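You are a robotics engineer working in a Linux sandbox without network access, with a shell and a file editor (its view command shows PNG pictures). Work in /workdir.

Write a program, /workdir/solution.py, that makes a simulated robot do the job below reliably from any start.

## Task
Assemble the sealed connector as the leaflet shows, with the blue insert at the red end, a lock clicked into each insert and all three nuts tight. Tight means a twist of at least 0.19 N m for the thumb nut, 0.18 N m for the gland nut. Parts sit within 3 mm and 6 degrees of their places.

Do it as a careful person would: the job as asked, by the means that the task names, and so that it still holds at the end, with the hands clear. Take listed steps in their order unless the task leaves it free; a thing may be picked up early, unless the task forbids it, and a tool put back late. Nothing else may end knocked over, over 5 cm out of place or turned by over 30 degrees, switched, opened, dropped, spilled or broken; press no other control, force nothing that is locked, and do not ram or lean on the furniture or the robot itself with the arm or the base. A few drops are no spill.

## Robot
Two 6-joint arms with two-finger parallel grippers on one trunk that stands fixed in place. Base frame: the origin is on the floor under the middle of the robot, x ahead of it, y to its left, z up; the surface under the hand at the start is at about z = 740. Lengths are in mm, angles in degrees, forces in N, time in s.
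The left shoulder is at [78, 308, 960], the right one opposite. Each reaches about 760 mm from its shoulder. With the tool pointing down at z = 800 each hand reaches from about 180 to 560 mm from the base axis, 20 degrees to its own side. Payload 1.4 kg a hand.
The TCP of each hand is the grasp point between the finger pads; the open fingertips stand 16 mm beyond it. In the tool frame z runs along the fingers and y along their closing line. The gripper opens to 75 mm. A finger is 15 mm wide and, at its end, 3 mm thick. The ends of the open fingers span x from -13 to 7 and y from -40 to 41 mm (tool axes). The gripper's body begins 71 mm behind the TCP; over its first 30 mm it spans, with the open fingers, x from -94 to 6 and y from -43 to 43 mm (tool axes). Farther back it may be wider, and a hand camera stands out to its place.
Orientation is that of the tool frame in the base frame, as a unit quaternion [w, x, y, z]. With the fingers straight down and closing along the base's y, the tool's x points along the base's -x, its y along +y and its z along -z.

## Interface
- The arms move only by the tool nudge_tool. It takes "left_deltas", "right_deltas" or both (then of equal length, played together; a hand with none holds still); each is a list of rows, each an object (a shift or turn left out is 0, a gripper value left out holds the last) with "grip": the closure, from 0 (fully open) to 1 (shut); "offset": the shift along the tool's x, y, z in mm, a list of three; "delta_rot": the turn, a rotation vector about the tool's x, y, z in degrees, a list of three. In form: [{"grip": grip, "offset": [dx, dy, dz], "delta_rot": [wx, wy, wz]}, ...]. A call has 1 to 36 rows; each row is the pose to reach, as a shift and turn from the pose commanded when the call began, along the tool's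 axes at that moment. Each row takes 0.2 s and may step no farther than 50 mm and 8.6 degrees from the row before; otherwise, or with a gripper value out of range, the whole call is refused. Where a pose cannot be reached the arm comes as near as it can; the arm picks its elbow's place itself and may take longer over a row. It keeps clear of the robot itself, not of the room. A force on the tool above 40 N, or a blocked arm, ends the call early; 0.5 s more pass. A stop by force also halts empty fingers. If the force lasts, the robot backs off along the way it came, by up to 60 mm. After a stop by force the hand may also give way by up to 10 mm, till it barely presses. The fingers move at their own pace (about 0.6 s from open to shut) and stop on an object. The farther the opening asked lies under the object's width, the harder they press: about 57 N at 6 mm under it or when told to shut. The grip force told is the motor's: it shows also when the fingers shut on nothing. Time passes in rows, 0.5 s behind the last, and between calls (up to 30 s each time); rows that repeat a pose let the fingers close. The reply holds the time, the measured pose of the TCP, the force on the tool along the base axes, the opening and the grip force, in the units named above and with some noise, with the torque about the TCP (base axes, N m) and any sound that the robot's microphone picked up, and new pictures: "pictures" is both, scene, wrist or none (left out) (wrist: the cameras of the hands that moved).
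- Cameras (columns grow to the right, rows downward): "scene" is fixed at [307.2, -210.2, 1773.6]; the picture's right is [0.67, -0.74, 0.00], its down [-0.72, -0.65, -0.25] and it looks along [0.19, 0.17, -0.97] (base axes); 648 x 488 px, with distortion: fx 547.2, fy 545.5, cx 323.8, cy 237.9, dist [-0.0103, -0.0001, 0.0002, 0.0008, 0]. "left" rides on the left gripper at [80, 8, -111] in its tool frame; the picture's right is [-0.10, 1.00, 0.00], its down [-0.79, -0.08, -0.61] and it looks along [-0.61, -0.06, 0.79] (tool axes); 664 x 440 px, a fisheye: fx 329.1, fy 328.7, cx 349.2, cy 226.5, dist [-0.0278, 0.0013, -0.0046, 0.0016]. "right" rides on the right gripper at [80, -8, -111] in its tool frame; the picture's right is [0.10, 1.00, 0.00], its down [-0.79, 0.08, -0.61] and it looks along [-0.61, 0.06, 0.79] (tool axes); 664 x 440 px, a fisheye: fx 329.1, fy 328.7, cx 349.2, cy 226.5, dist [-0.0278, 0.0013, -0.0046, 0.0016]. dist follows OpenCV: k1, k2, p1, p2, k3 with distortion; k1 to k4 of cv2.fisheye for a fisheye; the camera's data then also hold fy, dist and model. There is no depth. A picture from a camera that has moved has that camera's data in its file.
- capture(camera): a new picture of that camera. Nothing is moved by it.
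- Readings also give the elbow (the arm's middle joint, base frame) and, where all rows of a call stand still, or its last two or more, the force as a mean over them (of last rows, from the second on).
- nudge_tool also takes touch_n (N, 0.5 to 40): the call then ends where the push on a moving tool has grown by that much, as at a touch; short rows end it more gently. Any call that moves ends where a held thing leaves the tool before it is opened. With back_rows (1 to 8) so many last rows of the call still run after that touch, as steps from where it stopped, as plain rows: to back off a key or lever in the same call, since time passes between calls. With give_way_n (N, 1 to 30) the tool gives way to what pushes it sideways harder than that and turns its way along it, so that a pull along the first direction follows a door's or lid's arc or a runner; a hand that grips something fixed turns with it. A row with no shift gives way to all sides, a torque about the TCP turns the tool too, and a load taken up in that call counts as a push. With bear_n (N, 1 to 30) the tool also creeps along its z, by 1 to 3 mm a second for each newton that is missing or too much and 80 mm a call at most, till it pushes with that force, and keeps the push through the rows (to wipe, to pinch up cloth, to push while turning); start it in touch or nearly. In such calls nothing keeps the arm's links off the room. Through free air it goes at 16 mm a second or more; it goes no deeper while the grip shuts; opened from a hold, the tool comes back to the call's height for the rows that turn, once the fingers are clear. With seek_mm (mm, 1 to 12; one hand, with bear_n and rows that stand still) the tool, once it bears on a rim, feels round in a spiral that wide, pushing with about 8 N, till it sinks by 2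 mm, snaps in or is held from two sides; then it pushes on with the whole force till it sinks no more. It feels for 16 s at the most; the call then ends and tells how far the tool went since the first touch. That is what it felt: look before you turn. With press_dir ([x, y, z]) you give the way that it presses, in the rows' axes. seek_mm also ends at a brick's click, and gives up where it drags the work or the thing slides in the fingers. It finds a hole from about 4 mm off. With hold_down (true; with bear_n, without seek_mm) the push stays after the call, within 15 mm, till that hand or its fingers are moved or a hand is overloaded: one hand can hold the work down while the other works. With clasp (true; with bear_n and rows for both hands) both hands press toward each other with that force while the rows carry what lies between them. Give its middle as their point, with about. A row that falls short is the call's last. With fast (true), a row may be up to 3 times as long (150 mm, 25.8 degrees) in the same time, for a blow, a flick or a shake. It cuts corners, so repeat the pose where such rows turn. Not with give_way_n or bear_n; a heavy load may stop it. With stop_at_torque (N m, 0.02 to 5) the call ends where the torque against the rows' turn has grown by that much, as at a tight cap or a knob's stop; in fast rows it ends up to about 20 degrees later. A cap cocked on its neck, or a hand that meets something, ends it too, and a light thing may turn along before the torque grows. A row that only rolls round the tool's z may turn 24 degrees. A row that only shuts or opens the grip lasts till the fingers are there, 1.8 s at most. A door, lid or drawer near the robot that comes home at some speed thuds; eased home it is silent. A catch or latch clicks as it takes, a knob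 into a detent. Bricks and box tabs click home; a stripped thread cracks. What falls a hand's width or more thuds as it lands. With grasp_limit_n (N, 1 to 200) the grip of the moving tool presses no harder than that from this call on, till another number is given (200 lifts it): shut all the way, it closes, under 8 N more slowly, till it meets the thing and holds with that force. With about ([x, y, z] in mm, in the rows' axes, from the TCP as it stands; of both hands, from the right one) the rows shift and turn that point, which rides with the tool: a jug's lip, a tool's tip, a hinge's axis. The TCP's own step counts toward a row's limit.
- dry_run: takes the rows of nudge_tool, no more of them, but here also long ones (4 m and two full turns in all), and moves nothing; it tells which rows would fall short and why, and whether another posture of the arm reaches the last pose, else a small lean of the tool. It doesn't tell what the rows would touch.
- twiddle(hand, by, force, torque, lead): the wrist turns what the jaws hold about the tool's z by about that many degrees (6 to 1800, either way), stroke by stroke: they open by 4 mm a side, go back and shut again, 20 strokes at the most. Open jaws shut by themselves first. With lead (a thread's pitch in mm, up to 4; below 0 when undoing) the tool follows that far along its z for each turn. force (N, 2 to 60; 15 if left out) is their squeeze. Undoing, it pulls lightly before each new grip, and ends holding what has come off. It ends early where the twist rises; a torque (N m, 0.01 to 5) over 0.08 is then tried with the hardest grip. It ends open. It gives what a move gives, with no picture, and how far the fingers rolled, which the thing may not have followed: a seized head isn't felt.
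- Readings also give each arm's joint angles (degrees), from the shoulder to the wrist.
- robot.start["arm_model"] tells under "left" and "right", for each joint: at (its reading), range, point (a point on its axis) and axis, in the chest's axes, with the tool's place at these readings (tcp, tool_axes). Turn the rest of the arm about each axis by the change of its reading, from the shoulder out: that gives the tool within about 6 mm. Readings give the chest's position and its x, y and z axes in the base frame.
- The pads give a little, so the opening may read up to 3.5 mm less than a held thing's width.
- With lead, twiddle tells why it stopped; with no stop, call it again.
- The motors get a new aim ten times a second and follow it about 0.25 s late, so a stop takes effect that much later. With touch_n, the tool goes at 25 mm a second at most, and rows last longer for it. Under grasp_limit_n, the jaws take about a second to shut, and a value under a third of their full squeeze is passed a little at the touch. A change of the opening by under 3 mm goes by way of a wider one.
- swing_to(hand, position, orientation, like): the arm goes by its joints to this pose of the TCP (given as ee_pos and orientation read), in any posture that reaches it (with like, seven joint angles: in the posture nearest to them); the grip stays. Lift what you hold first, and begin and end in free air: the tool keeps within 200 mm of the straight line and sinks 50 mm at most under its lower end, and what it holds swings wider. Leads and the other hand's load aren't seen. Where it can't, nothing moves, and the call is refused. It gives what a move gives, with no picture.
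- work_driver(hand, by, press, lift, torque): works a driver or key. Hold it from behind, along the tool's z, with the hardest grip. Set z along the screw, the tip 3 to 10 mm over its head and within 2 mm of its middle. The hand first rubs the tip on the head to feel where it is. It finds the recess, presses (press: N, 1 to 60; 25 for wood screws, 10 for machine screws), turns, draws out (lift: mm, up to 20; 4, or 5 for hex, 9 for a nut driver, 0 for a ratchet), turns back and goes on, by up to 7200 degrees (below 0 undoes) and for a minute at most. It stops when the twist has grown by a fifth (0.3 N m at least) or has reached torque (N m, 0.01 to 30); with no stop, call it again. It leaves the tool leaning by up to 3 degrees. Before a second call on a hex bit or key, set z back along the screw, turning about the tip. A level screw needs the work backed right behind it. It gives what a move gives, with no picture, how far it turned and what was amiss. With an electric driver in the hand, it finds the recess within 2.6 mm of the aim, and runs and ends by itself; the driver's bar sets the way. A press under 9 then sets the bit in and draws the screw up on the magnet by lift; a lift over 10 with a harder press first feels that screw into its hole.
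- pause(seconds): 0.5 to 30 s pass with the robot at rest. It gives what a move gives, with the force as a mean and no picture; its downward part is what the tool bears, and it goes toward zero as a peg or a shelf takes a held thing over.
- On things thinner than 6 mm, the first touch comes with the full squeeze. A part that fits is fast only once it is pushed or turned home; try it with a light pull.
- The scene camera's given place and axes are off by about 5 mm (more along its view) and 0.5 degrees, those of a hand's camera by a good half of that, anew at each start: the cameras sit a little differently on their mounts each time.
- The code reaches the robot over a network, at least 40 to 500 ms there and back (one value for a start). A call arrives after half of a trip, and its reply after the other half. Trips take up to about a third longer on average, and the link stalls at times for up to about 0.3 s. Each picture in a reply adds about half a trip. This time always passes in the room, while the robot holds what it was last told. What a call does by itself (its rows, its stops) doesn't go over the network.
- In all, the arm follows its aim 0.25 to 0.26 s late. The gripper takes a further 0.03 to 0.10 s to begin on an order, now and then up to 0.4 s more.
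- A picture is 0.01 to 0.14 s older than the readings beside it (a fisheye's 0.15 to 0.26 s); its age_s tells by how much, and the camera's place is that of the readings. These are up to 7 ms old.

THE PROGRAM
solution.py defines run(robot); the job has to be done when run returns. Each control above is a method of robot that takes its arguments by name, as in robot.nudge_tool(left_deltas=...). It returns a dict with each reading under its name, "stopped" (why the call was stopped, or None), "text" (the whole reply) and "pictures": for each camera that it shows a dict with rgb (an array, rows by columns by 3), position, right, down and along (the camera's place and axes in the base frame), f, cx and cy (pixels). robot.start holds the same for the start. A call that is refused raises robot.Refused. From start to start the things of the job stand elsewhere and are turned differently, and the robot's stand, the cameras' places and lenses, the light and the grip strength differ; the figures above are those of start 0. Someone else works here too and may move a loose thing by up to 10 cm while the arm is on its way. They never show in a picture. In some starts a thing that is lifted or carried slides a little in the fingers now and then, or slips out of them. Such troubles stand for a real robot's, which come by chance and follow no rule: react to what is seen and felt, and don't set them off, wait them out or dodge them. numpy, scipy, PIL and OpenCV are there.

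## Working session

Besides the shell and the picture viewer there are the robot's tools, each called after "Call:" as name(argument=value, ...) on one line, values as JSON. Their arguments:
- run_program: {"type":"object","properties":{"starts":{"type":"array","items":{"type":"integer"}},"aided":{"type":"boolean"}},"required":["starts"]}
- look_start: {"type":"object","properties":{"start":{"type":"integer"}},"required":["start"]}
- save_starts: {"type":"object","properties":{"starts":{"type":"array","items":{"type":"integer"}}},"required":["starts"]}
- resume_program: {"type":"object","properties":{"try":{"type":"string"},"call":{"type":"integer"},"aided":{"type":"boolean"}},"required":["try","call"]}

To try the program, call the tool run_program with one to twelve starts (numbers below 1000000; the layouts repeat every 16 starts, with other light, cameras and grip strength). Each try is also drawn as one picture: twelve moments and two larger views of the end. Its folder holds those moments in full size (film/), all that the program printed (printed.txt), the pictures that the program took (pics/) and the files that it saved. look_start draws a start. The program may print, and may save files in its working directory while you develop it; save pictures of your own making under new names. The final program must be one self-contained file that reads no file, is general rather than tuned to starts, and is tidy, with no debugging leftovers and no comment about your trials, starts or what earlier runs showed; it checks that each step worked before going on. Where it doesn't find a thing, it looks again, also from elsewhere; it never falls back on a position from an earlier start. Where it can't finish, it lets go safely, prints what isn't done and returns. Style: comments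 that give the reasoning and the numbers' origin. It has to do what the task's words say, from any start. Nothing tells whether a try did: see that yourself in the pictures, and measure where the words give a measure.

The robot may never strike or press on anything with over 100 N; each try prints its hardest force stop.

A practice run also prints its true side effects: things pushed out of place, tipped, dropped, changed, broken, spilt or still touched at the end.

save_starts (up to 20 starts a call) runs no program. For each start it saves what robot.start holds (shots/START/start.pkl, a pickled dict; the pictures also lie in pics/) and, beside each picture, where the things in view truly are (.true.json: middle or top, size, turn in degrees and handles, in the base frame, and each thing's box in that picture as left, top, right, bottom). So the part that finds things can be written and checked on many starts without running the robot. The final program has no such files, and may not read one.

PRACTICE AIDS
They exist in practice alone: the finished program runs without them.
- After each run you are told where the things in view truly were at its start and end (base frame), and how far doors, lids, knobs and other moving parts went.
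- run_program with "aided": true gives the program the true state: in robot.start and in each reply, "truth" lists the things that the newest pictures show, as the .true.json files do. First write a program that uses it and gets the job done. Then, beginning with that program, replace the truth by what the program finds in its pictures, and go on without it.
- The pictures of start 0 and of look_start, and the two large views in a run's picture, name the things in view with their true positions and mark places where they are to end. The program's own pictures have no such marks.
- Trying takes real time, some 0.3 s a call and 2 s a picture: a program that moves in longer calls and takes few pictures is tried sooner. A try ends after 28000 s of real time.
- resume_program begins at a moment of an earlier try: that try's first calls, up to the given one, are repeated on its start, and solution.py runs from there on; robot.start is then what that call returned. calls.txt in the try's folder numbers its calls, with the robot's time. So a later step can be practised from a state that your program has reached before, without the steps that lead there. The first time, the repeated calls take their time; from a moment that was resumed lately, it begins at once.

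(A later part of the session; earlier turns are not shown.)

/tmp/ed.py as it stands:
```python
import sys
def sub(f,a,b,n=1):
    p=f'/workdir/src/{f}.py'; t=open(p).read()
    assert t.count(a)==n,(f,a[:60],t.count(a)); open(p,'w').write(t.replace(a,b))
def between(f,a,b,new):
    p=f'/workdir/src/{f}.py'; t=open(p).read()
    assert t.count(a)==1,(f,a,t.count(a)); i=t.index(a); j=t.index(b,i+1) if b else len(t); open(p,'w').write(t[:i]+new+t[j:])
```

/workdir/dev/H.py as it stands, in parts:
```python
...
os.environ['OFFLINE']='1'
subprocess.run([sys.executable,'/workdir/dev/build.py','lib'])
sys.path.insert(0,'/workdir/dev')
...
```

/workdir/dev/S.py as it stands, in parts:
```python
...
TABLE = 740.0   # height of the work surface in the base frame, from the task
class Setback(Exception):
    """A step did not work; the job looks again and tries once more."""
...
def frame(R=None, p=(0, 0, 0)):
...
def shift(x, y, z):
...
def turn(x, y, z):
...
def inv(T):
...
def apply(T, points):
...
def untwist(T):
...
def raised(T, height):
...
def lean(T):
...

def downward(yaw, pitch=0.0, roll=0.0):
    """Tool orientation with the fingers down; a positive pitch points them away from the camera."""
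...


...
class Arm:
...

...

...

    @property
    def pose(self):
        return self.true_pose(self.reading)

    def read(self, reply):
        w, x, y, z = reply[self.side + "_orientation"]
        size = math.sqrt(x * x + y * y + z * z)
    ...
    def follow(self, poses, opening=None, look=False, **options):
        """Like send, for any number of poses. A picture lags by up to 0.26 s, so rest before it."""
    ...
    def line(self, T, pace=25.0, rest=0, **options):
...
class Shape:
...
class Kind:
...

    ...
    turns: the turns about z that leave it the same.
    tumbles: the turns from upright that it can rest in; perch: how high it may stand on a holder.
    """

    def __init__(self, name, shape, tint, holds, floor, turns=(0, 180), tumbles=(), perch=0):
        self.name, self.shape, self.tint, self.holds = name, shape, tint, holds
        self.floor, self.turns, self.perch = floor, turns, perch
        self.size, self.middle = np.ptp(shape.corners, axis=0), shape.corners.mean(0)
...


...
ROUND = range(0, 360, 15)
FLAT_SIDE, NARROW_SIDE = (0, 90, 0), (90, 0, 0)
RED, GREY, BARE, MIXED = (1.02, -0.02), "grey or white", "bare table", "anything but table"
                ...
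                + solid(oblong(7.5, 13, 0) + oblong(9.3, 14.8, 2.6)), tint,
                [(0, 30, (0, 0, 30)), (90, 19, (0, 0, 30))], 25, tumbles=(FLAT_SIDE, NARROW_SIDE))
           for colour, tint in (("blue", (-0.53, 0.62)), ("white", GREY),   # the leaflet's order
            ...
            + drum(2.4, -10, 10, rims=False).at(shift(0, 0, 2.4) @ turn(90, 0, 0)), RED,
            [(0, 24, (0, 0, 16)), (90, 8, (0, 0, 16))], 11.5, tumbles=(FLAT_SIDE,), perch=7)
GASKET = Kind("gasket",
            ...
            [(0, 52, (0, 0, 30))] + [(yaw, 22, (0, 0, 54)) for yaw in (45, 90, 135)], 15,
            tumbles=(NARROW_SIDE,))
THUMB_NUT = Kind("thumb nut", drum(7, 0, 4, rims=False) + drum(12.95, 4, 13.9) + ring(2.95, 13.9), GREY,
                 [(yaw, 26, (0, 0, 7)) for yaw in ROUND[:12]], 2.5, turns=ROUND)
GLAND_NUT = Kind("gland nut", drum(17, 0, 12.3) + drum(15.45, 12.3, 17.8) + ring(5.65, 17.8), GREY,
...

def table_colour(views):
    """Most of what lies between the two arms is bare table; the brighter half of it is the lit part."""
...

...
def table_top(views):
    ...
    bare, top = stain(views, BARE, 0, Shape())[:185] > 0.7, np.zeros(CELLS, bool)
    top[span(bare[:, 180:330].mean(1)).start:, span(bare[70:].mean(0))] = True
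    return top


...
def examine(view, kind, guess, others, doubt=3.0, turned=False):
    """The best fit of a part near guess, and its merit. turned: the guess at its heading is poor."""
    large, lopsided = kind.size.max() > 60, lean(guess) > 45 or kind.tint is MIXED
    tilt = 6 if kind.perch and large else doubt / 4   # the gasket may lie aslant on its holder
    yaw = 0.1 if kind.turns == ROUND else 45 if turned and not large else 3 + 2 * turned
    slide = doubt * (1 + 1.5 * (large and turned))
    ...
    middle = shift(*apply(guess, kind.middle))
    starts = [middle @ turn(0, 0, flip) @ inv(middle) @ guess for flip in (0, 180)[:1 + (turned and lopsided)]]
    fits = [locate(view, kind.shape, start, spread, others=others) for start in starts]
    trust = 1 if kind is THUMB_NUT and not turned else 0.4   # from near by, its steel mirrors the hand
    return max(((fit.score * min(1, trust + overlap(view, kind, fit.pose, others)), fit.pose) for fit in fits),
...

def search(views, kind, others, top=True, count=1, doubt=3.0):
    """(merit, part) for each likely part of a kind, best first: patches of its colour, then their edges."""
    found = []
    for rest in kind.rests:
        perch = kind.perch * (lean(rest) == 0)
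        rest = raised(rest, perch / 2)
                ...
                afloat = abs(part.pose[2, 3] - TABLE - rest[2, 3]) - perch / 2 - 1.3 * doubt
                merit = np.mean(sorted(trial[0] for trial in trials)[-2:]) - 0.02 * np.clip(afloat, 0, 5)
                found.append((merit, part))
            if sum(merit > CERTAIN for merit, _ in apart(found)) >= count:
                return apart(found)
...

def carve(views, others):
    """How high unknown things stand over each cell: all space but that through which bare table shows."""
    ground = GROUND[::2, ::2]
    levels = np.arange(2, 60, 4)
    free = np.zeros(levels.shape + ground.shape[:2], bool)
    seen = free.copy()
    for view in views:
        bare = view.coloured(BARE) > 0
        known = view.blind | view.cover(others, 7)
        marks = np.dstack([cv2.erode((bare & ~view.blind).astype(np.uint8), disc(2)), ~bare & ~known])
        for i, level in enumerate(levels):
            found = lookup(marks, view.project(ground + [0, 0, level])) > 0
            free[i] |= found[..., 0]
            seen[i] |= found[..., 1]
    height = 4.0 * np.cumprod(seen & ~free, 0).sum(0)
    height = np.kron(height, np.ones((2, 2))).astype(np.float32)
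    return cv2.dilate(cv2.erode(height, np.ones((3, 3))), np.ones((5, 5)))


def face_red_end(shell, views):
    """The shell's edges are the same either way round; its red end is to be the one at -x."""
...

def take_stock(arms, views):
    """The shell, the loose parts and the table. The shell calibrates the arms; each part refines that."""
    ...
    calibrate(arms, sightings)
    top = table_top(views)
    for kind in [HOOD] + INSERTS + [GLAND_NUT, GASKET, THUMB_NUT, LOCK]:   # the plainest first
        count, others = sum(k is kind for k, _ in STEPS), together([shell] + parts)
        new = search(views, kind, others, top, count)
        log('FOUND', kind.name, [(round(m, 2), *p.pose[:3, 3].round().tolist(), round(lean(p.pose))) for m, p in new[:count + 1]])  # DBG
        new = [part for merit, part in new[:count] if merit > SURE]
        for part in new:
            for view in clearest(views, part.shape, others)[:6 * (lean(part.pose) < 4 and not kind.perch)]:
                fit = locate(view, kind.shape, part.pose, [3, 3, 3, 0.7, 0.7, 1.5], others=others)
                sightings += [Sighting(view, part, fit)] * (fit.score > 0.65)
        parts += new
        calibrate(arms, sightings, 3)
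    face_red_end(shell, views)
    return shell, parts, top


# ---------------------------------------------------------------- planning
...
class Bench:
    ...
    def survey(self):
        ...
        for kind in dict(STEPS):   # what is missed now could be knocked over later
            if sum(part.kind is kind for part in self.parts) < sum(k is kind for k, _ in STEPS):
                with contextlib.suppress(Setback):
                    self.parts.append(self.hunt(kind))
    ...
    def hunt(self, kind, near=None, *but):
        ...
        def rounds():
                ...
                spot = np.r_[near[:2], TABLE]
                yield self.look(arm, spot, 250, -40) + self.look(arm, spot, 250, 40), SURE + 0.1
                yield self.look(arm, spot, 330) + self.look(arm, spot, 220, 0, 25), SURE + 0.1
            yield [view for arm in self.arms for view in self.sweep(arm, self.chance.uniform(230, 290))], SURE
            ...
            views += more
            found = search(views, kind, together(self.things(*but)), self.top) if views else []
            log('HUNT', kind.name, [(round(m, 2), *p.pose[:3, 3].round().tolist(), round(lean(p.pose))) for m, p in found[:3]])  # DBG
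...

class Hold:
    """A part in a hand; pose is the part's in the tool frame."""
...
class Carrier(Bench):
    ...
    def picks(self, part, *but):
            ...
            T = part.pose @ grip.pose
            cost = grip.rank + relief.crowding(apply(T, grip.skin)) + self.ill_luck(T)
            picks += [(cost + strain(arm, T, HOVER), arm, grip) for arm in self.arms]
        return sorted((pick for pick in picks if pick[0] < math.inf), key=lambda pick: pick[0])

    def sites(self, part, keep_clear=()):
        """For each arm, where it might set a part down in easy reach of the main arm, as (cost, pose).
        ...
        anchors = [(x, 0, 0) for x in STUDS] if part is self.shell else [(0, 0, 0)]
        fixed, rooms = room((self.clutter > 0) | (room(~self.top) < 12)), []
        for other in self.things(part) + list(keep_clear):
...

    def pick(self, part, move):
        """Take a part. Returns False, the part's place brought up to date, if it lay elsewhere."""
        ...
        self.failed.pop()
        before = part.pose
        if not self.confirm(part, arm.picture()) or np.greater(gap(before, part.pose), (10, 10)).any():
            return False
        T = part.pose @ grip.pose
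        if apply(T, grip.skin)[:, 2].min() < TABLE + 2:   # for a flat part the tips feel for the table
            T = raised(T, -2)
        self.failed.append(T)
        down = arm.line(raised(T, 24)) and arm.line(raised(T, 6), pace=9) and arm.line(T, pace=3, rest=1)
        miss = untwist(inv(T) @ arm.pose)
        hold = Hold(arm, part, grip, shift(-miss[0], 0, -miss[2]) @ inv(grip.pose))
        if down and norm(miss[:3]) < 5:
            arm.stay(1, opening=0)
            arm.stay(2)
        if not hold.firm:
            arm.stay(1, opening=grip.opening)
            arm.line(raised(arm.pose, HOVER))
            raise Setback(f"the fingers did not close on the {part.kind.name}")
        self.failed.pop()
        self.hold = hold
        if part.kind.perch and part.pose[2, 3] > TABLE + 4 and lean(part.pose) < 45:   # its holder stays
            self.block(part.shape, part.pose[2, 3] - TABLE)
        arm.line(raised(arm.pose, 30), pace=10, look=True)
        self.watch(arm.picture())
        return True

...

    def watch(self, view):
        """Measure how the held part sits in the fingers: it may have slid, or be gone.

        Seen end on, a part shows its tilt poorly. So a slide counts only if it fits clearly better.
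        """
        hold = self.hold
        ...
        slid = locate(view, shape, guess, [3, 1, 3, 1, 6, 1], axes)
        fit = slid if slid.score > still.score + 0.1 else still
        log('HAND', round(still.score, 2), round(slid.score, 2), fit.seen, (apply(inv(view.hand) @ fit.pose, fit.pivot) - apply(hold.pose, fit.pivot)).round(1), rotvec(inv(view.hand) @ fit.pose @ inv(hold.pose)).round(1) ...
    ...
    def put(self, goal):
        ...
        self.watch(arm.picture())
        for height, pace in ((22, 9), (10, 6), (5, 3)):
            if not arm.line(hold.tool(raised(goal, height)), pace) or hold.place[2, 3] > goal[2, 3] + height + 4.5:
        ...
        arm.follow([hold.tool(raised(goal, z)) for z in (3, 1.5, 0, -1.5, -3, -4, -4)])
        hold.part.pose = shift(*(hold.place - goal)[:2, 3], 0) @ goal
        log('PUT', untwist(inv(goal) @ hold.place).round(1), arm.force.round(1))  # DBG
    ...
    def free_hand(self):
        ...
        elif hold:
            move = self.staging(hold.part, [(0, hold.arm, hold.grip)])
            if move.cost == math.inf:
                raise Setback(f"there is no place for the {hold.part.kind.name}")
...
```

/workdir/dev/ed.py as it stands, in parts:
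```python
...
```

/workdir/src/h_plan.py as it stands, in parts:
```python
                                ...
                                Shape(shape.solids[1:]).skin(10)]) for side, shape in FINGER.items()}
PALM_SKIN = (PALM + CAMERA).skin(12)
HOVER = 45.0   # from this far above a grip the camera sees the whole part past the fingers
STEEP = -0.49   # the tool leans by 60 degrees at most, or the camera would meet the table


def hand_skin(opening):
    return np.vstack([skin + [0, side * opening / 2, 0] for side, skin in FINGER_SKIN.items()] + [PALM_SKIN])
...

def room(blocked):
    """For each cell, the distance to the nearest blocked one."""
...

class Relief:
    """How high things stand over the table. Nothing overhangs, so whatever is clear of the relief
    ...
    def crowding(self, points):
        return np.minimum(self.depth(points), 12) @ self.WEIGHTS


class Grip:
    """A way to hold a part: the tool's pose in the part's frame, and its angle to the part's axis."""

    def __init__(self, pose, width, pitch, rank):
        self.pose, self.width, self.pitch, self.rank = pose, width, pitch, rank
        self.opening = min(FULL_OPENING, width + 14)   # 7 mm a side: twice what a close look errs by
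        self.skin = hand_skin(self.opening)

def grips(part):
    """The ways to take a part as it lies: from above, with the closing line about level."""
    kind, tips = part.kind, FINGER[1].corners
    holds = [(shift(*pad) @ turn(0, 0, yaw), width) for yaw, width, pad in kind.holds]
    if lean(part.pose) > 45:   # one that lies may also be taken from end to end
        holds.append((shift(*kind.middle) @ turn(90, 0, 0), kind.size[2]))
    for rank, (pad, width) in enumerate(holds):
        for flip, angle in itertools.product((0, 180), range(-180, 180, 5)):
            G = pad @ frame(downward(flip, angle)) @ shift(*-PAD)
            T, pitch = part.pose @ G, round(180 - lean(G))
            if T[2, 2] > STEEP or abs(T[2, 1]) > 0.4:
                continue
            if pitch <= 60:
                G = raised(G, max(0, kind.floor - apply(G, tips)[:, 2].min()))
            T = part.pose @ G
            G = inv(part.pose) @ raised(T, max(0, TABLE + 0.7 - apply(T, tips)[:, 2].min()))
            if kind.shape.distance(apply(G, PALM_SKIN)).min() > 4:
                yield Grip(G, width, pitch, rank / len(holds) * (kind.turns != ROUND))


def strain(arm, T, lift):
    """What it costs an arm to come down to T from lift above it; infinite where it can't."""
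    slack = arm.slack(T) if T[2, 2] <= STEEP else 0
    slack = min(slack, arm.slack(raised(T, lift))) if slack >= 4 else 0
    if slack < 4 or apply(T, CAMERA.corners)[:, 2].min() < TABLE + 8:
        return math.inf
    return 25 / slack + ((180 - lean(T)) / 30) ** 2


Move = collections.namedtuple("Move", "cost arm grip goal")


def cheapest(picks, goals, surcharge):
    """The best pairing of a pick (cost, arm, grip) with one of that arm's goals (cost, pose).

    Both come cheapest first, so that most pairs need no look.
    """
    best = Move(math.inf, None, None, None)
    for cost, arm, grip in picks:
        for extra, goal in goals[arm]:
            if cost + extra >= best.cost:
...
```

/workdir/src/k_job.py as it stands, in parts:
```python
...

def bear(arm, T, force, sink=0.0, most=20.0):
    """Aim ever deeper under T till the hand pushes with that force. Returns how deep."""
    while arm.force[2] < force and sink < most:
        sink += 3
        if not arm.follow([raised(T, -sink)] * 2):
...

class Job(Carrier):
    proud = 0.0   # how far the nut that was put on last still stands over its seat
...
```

View /tmp/a.png

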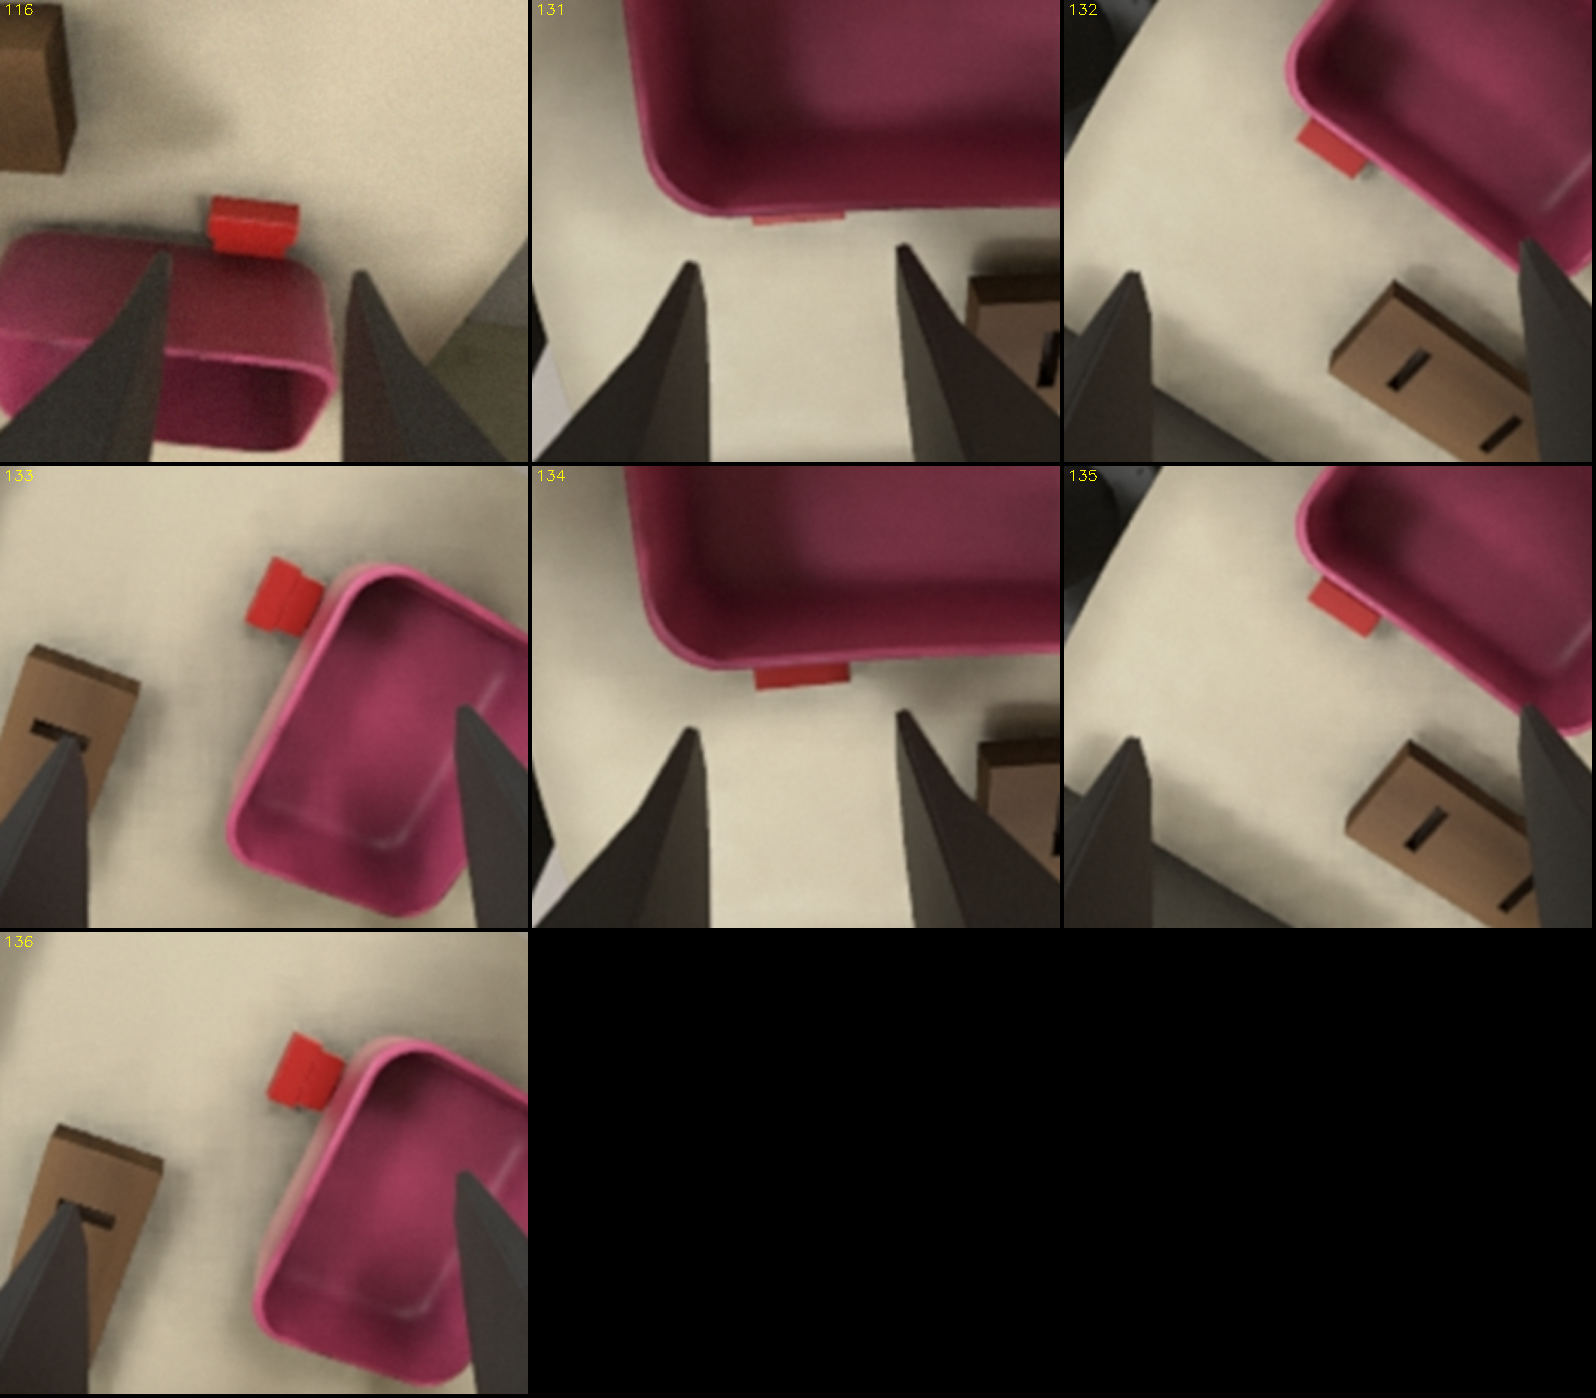

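```bash
cd /workdir/dev; cp -r ../src /tmp/src_031; cat > /tmp/e1.py <<'EOF'
import sys; sys.path.insert(0,'/workdir/dev')
from ed import *
# ---- geometry, kinds
sub('a_geom','''def downward(''','''def quarters(T):
    """0 for a part that stands, 1 for one that lies, 2 for one that is upside down."""
    return round(lean(T) / 90)


def downward(''')
sub('d_parts','''    tumbles: the turns from upright that it can rest in; perch: how high it may stand on a holder.
''','''    tumbles: the turns from upright that it can rest in; usual: how many rests need no fall.
    perch: how high it may stand on a holder.
''')
sub('d_parts','''turns=(0, 180), tumbles=(), perch=0):
        self.name, self.shape, self.tint, self.holds = name, shape, tint, holds
        self.floor, self.turns, self.perch = floor, turns, perch''','''turns=(0, 180), tumbles=(), usual=1, perch=0):
        self.name, self.shape, self.tint, self.holds = name, shape, tint, holds
        self.floor, self.turns, self.usual, self.perch = floor, turns, usual, perch''')
sub('d_parts','FLAT_SIDE, NARROW_SIDE = (0, 90, 0), (90, 0, 0)','FLAT_SIDE, NARROW_SIDE, HEAD = TUMBLES = (0, 90, 0), (90, 0, 0), (0, 180, 0)')
sub('d_parts','25, tumbles=(FLAT_SIDE, NARROW_SIDE))','25, tumbles=TUMBLES)')
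sub('d_parts','11.5, tumbles=(FLAT_SIDE,), perch=7)','11.5, tumbles=TUMBLES, usual=2, perch=7)')
sub('d_parts','''            tumbles=(NARROW_SIDE,))''','''            tumbles=[NARROW_SIDE])''')
sub('d_parts','''2.5, turns=ROUND)''','''2.5, ROUND, [HEAD, FLAT_SIDE])''',2)
# ---- finding
sub('g_find','''    large, lopsided = kind.size.max() > 60, lean(guess) > 45 or kind.tint is MIXED''','''    large, lies = kind.size.max() > 60, quarters(guess) == 1''')
sub('g_find','''    yaw = 0.1 if kind.turns == ROUND else 45''','''    yaw = 0.1 if kind.turns == ROUND and not lies else 45''')
sub('g_find','''    starts = [middle @ turn(0, 0, flip) @ inv(middle) @ guess for flip in (0, 180)[:1 + (turned and lopsided)]]
    fits = [locate(view, kind.shape, start, spread, others=others) for start in starts]
''','''    fits = [locate(view, kind.shape, middle @ turn(0, 0, flip) @ inv(middle) @ guess, spread, others=others)
            for flip in ((0, 180) if turned and (lies or kind.tint is MIXED) else (0,))]
''')
sub('g_find','''def search(views, kind, others, top=True, count=1, doubt=3.0):
    """(merit, part) for each likely part of a kind, best first: patches of its colour, then their edges."""
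    found = []
    for rest in kind.rests:
''','''def search(views, kind, others, top=True, count=1, doubt=3.0, fallen=False):
    """(merit, part) for each likely part of a kind, best first: patches of its colour, then their edges."""
    found = []
    for rank, rest in enumerate(kind.rests if fallen else kind.rests[:kind.usual]):
''')
sub('g_find','''                merit = np.mean(sorted(trial[0] for trial in trials)[-2:]) - 0.02 * np.clip(afloat, 0, 5)
                found.append((merit, part))
''','''                merit = np.mean(sorted(trial[0] for trial in trials)[-2:]) - 0.025 * np.clip(afloat, 0, 12)
                found.append((merit - 0.04 * (rank >= kind.usual), part))
''')
between('g_find','def carve(','def face_red_end','''def carve(views, others):
    """How high unknown things stand over each cell: all space but that through which bare table shows.

    With the light glancing off it, wood can pass for table; so one picture in four has to agree.
    """
    ground, levels = GROUND[::2, ::2], np.arange(2, 60, 4)
    votes = np.zeros(levels.shape + ground.shape[:2] + (2,), int)
    for view in views:
        bare = view.coloured(BARE) > 0
        known = view.blind | view.cover(others, 7)
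        marks = np.dstack([cv2.erode((bare & ~view.blind).astype(np.uint8), disc(2)), ~bare & ~known])
        for i, level in enumerate(levels):
            votes[i] += lookup(marks, view.project(ground + [0, 0, level])) > 0
    height = 4.0 * np.cumprod(votes[..., 1] > 3 * votes[..., 0], 0).sum(0)
    height = np.kron(height, np.ones((2, 2))).astype(np.float32)
    return cv2.dilate(cv2.erode(height, np.ones((3, 3))), np.ones((5, 5)))


''')
between('g_find','    top = table_top(views)','    face_red_end(shell, views)','''    top = table_top(views)
    kinds = [HOOD] + INSERTS + [GLAND_NUT, GASKET, THUMB_NUT, LOCK]   # the plainest first
    for enough, kind in itertools.product((CLEAR, SURE), kinds):   # doubtful ones when the rest is known
        count, others = lacking(kind, parts), together([shell] + parts)
        if not count:
            continue
        new = search(views, kind, others, top, count)
        log('FOUND', kind.name, [(round(m, 2), *p.pose[:3, 3].round().tolist(), round(lean(p.pose))) for m, p in new[:count + 1]])  # DBG
        new = [part for merit, part in new[:count] if merit > enough]
        for part in new:
            for view in clearest(views, part.shape, others)[:6 * (lean(part.pose) < 4 and not kind.perch)]:
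                fit = locate(view, kind.shape, part.pose, [3, 3, 3, 0.7, 0.7, 1.5], others=others)
                sightings += [Sighting(view, part, fit)] * (fit.score > 0.65)
        parts += new
        calibrate(arms, sightings, 3)
''')
sub('g_find','''def take_stock(''','''def lacking(kind, parts):
    return sum(needed is kind for needed, _ in STEPS) - sum(part.kind is kind for part in parts)


def take_stock(''')
sub('g_find','''    top[span(bare[:, 180:330].mean(1)).start:, span(bare[70:].mean(0))] = True
    return top
''','''    top[span(bare[:, 180:330].mean(1)).start:, span(bare[70:].mean(0))] = True
    return room(~top) > 8   # nothing would stay on the very edge
''')
t=open('/workdir/src/h_plan.py').read(); i=t.index('def room('); j=t.index('class Relief'); blk=t[i:j]
sub('h_plan',blk,''); sub('g_find','def table_colour(',blk+'def table_colour(')
sub('j_carry','(room(~self.top) < 12)','(room(~self.top) < 4)')
# ---- planning
sub('h_plan','''PALM_SKIN = (PALM + CAMERA).skin(12)
''','''PALM_SKIN = (PALM + CAMERA).skin(12)
TIPS = FINGER[1].corners[FINGER[1].corners[:, 2] > 0]
# What meets the table first when the hand leans. The camera's size is a guess, so it gets 5 mm more.
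HEELS = np.vstack([corner for corner in fingers(FULL_OPENING).corners if corner[2] < 0]
                  + [CAMERA.corners + [3.5, 0, 3.5]])
''')
between('h_plan','def grips(part)','Move = ','''def grips(part):
    """The ways to take a part as it lies: from above, with the closing line about level."""
    kind, ground = part.kind, min(part.lowest, TABLE + 8) + 0.7
    holds = [(shift(*pad) @ turn(0, 0, yaw), width) for yaw, width, pad in kind.holds]
    if quarters(part.pose) == 1:   # one that lies may also be taken from end to end
        holds.append((shift(*kind.middle) @ turn(90, 0, 0), kind.size[2]))
    for rank, (pad, width) in enumerate(holds):
        for flip, angle in itertools.product((0, 180), range(-180, 180, 5)):
            G = pad @ frame(downward(flip, angle)) @ shift(*-PAD)
            T, pitch = part.pose @ G, round(180 - lean(G))
            if T[2, 2] > STEEP or abs(T[2, 1]) > 0.4:
                continue
            if not quarters(part.pose):
                T = part.pose @ raised(G, max(0, kind.floor - apply(G, TIPS)[:, 2].min()))
            T = raised(T, max(0, ground - apply(T, TIPS)[:, 2].min()))
            G = inv(part.pose) @ T
            if clears(T) and kind.shape.distance(apply(G, PALM_SKIN)).min() > 4:
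                yield Grip(G, width, pitch, rank / len(holds) * (kind.turns != ROUND))


def clears(T):
    return T[2, 2] <= STEEP and apply(T, HEELS)[:, 2].min() > TABLE + 3


def stances(kind, quarter):
    """The poses over the origin in which a part stands (0), lies (1) or is upside down (2)."""
    return [rest for rest in kind.rests if quarters(rest) == quarter]


def lands(T):
    """Whether a part that the hand at T sets down reaches the table before the hand does."""
    return clears(T) and apply(T, TIPS)[:, 2].min() > TABLE - 1


def raises(grip, kind, quarter):
    """Whether a part can be set down a quarter turn nearer to upright with that grip."""
    return any(lands(raised(rest, TABLE) @ turn(0, 0, yaw) @ grip.pose)
               for rest in stances(kind, quarter - 1) for yaw in kind.turns)


def strain(arm, T, lift):
    """What it costs an arm to come down to T from lift above it; infinite where it can't."""
    slack = arm.slack(T) if clears(T) else 0
    slack = min(slack, arm.slack(raised(T, lift))) if slack >= 4 else 0
    return 25 / slack + ((180 - lean(T)) / 30) ** 2 if slack >= 4 else math.inf


''')
sub('g_find','''    @property
    def middle(self):''','''    @property
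    def lowest(self):
        return apply(self.pose, self.kind.shape.corners)[:, 2].min()

    @property
    def middle(self):''')
sub('h_plan','''        return np.minimum(self.depth(points), 12) @ self.WEIGHTS
''','''        return np.minimum(self.depth(points), 12) @ self.WEIGHTS

    def hindrance(self, part, grip):
        """The crowding of a grip, and how far things reach into the camera's view of the part before it."""
        T = part.pose @ grip.pose
        top = part.middle * [1, 1, 2] - [0, 0, part.lowest]
        sight = np.linspace(top, apply(raised(T, HOVER), CAMERA.corners.mean(0) + [30, 0, 0]), 30)
        return self.crowding(apply(T, grip.skin)) + min(self.depth(sight)[0], 12)
''')
# ---- looking
sub('i_look','''            if sum(part.kind is kind for part in self.parts) < sum(k is kind for k, _ in STEPS):
''','''            if lacking(kind, self.parts):
''')
sub('i_look','''                yield self.look(arm, spot, 250, -40) + self.look(arm, spot, 250, 40), SURE + 0.1
''','''                yield [view for yaw in (-70, 0, 70) for view in self.look(arm, spot, 250, yaw)], SURE + 0.1
''')
sub('i_look','together(self.things(*but)), self.top) if views','together(self.things(*but)), self.top, fallen=True) if views')
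# ---- carrying
sub('j_carry','''            cost = grip.rank + relief.crowding(apply(T, grip.skin)) + self.ill_luck(T)
''','''            cost = grip.rank + relief.hindrance(part, grip) + self.ill_luck(T)
''')
between('j_carry','    def sites(','    def pick(','''    def sites(self, part, quarter, keep_clear):
        """For each arm, where it might set a part down in easy reach of the main arm, as (cost, pose).

        The shell may claim the place of loose parts, at the cost of moving them aside first.
        Where a part is left lying, what the next grip on it costs counts too.
        """
        kind, relief = part.kind, self.relief(part)
        anchors = [(x, 0, 0) for x in STUDS] if part is self.shell else [(0, 0, 0)]
        fixed, rooms = room((self.clutter > 0) | (room(~self.top) < 4)), []
        for other in self.things(part) + list(keep_clear):
            free = room(heights(other.shape) > 0) - berth(kind, other.kind)
            if part is self.shell and other not in keep_clear:
                rooms.append((3 + other.kind.size.max() / 10 + self.hardship(other), free))
            else:
                fixed = np.minimum(fixed, free)
        rooms.append((math.inf, fixed))
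        spots = GROUND[::5, ::5][fixed[::5, ::5] > GANGWAY]
        goals = {arm: [] for arm in self.arms}
        for rest in stances(kind, quarter):
            next_grips = [grip for grip in grips(Part(kind, raised(rest, TABLE))) if raises(grip, kind, quarter)]
            for T in (turn(0, 0, yaw) @ rest for yaw in ROUND):
                tread = cells(spots[:, None] + np.unique(apply(T, kind.tread) // 5 * [5, 5, 0] + 2.5, axis=0))
                remote = self.remoteness(spots[:, None] + apply(T, anchors))
                cost = ((remote / 12) ** 2 + 99 * (remote > FARTHEST - HANDY - 5)).sum(1)
                for price, free in rooms:
                    clear = free[tread].min(1)
                    cost += np.where(clear < GANGWAY, price, np.maximum(0, 30 - clear) / 8)
                for arm in self.arms:
                    total = cost + (np.maximum(0, self.radius(spots, arm) - FARTHEST) / 40) ** 2
                    for i in scattered(spots, total):
                        goal = shift(*spots[i]) @ T
                        ahead = self.access(Part(kind, goal), next_grips, relief) if quarter else 0
                        goals[arm] += [(total[i] + ahead, goal @ turn(0, 0, yaw))
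                                       for yaw in (kind.turns if quarter else [0])]
        return {arm: sorted(goals[arm], key=lambda goal: goal[0]) for arm in self.arms}

    def access(self, part, choice, relief):
        efforts = [(min(strain(arm, part.pose @ grip.pose, HOVER) for arm in self.arms), grip) for grip in choice]
        return min((effort + relief.hindrance(part, grip) for effort, grip in efforts if effort < math.inf),
                   default=math.inf)

    def staging(self, part, picks, keep_clear=()):
        """The cheapest way to set a part down where the main arm can take it.

        The hand leans by 45 degrees either way, so one that has fallen over comes up by a quarter
        turn a move. Where it lies too badly for that, it is first laid down elsewhere.
        """
        relief, quarter = self.relief(part), quarters(part.pose)

        def surcharge(grip, goal):
            T = goal @ grip.pose
            return relief.crowding(apply(T, grip.skin)) + self.ill_luck(T) if lands(T) else math.inf

        def best(choice, quarter):
            return cheapest(choice[:80], self.sites(part, quarter, keep_clear), surcharge)

        if not quarter:
            return best(picks, 0)
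        steep = [pick for pick in picks if raises(pick[2], part.kind, quarter)]
        move = best(steep, quarter - 1)
        effort = steep[0][0] if move.cost < math.inf else math.inf
        if effort > 12:
            other = best(picks, quarter)
            if other.cost + 5 < effort:
                return other
        return move

''')
sub('j_carry','''class Hold:''','''def scattered(spots, costs):
    """The indices of the cheapest spots, one to a 40 mm square: the hand needs room there too."""
    order = np.argsort(costs)
    firsts = np.unique(spots[order, :2] // 40, axis=0, return_index=True)[1]
    return order[np.sort(firsts)[:24]]


class Hold:''')
sub('j_carry','''        before = part.pose
        if not''','''        before, grounded = part.pose, quarters(part.pose) or part.lowest < TABLE + 4
        if not''')
between('j_carry','''        if apply(T, grip.skin)[:, 2].min() < TABLE + 2:''','''        if down and norm''','''        self.failed.append(T)
        down = arm.line(raised(T, 24)) and arm.line(raised(T, 6), pace=9) and arm.line(T, pace=3, rest=1)
        if grounded and apply(T, TIPS)[:, 2].min() < part.lowest + 2:   # the tips feel for the table
            bear(arm, T, 3, most=6)
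            T = raised(T, np.clip(arm.pose[2, 3] - T[2, 3], -5, 5))
        miss = untwist(inv(T) @ arm.pose)
        hold = Hold(arm, part, grip, shift(-miss[0], 0, -miss[2]) @ inv(grip.pose))
''')
sub('j_carry','''            arm.line(raised(arm.pose, HOVER))
            raise''','''            arm.line(raised(arm.pose, HOVER))
            part.pose = raised(part.pose, before[2, 3] - part.pose[2, 3])   # the rest was this posture's sag
            raise''')
sub('j_carry','''part.pose[2, 3] > TABLE + 4 and lean(part.pose) < 45:''','''not grounded:''')
sub('j_carry','''        self.watch(arm.picture())
        return True''','''        self.watch(arm.picture(), 0.1)
        return True''')
sub('j_carry','''    def watch(self, view):''','''    def watch(self, view, lead=0.3):''')
sub('j_carry','''So a slide counts only if it fits clearly better.
''','''So a slide counts only if it fits better by
        lead, which has to be more where the edges of the shell lie behind it.
''')
sub('j_carry','still.score + 0.1 else still','still.score + lead else still')
between('j_carry','''        for height, pace in ((22, 9)''','''        hold.part.pose = shift(''','''        free = all(arm.line(hold.tool(raised(goal, height)), pace) and hold.place[2, 3] < goal[2, 3] + height + 4.5
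                   for height, pace in ((22, 9), (10, 6), (5, 3)))
        if free:   # the table's height is known to some 3 mm; the soft joints take up the rest
            arm.follow([hold.tool(raised(goal, z)) for z in (3, 1.5, 0, -1.5, -3, -3)])
            bear(arm, hold.tool(goal), 5, 3, 9)
        if not free or hold.place[2, 3] > goal[2, 3] + 4:
            self.block(hold.part.kind.shape.at(goal), 45)
            raise Setback(f"the place for the {hold.part.kind.name} is not free")
''')
sub('j_carry','''            move = self.staging(hold.part, [(0, hold.arm, hold.grip)])
''','''            grip = Grip(inv(hold.pose), hold.grip.width, hold.grip.pitch, 0)
            move = self.staging(hold.part, [(0, hold.arm, grip)])
''')
t=open('/workdir/src/k_job.py').read(); i=t.index('def bear('); j=t.index('class Job'); blk=t[i:j]
sub('k_job',blk,''); sub('j_carry','def scattered(',blk.replace('sink += 3','sink += 3 if force > 8 else 1.5')+'def scattered(')
EOF
python /tmp/e1.py; grep -n "lean(" ../src/*.py | grep -v DBG | cut -c1-150
```

```text
../src/a_geom.py:96:def lean(T):
../src/a_geom.py:102:    return round(lean(T) / 90)
../src/g_find.py:141:        perch = kind.perch * (lean(rest) == 0)
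../src/g_find.py:227:            for view in clearest(views, part.shape, others)[:6 * (lean(part.pose) < 4 and not kind.perch)]:
../src/h_plan.py:77:            T, pitch = part.pose @ G, round(180 - lean(G))
../src/h_plan.py:112:    return 25 / slack + ((180 - lean(T)) / 30) ** 2 if slack >= 4 else math.inf
../src/j_carry.py:242:            if lean(shell.pose) > 2.5:
```

```bash
cd /workdir; ls; ls dev src 2>/dev/null; wc -l src/*.py; free -m
```

```text
dev
pics
runs
shots
solution.py
src
start0
dev:
H.py
S.py
base.py
base2.py
build.py
c1.py
cal.pkl
conv.py
d1.py
d2.py
d3.py
d4.py
d5.py
e1.py
e10.py
e2.py
e3.py
e4.py
e5.py
e6.py
e7.py
e8.py
e9.py
ed.py
f1.py
f2.py
f3.py
f4.py
f5.py
f6.py
f7.py
f8.py
g1.py
g2.py
g3.py
g4.py
g5.py
k1.py
k2.py
k3.py
k4.py
k5.py
k6.py
kin0.py
lay.py
lay2.py
lg.sh
mk.sh
p1.py
parts0.py
show.py
t1.py
t2.py
t3.py
t4.py
t5.py
view.py
vis0.py
x0.py
x1.py
x10.py
x11.py
x12.py
x2.py
x3.py
x4.py
x5.py
x6.py
x7.py
x8.py
x9.py
x_probe.py
x_survey.py
y1.py

src:
a_geom.py
b_arm.py
c_model.py
d_parts.py
e_view.py
f_calib.py
g_find.py
h_plan.py
i_look.py
j_carry.py
k_job.py
z_dbg.py
   108 src/a_geom.py
   177 src/b_arm.py
   127 src/c_model.py
    96 src/d_parts.py
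   259 src/e_view.py
    83 src/f_calib.py
   233 src/g_find.py
   131 src/h_plan.py
   142 src/i_look.py
   271 src/j_carry.py
   357 src/k_job.py
    32 src/z_dbg.py
  2016 total
               total        used        free      shared  buff/cache   available
Mem:            3984         332        3690          13         172        3652
Swap:              0           0           0
```

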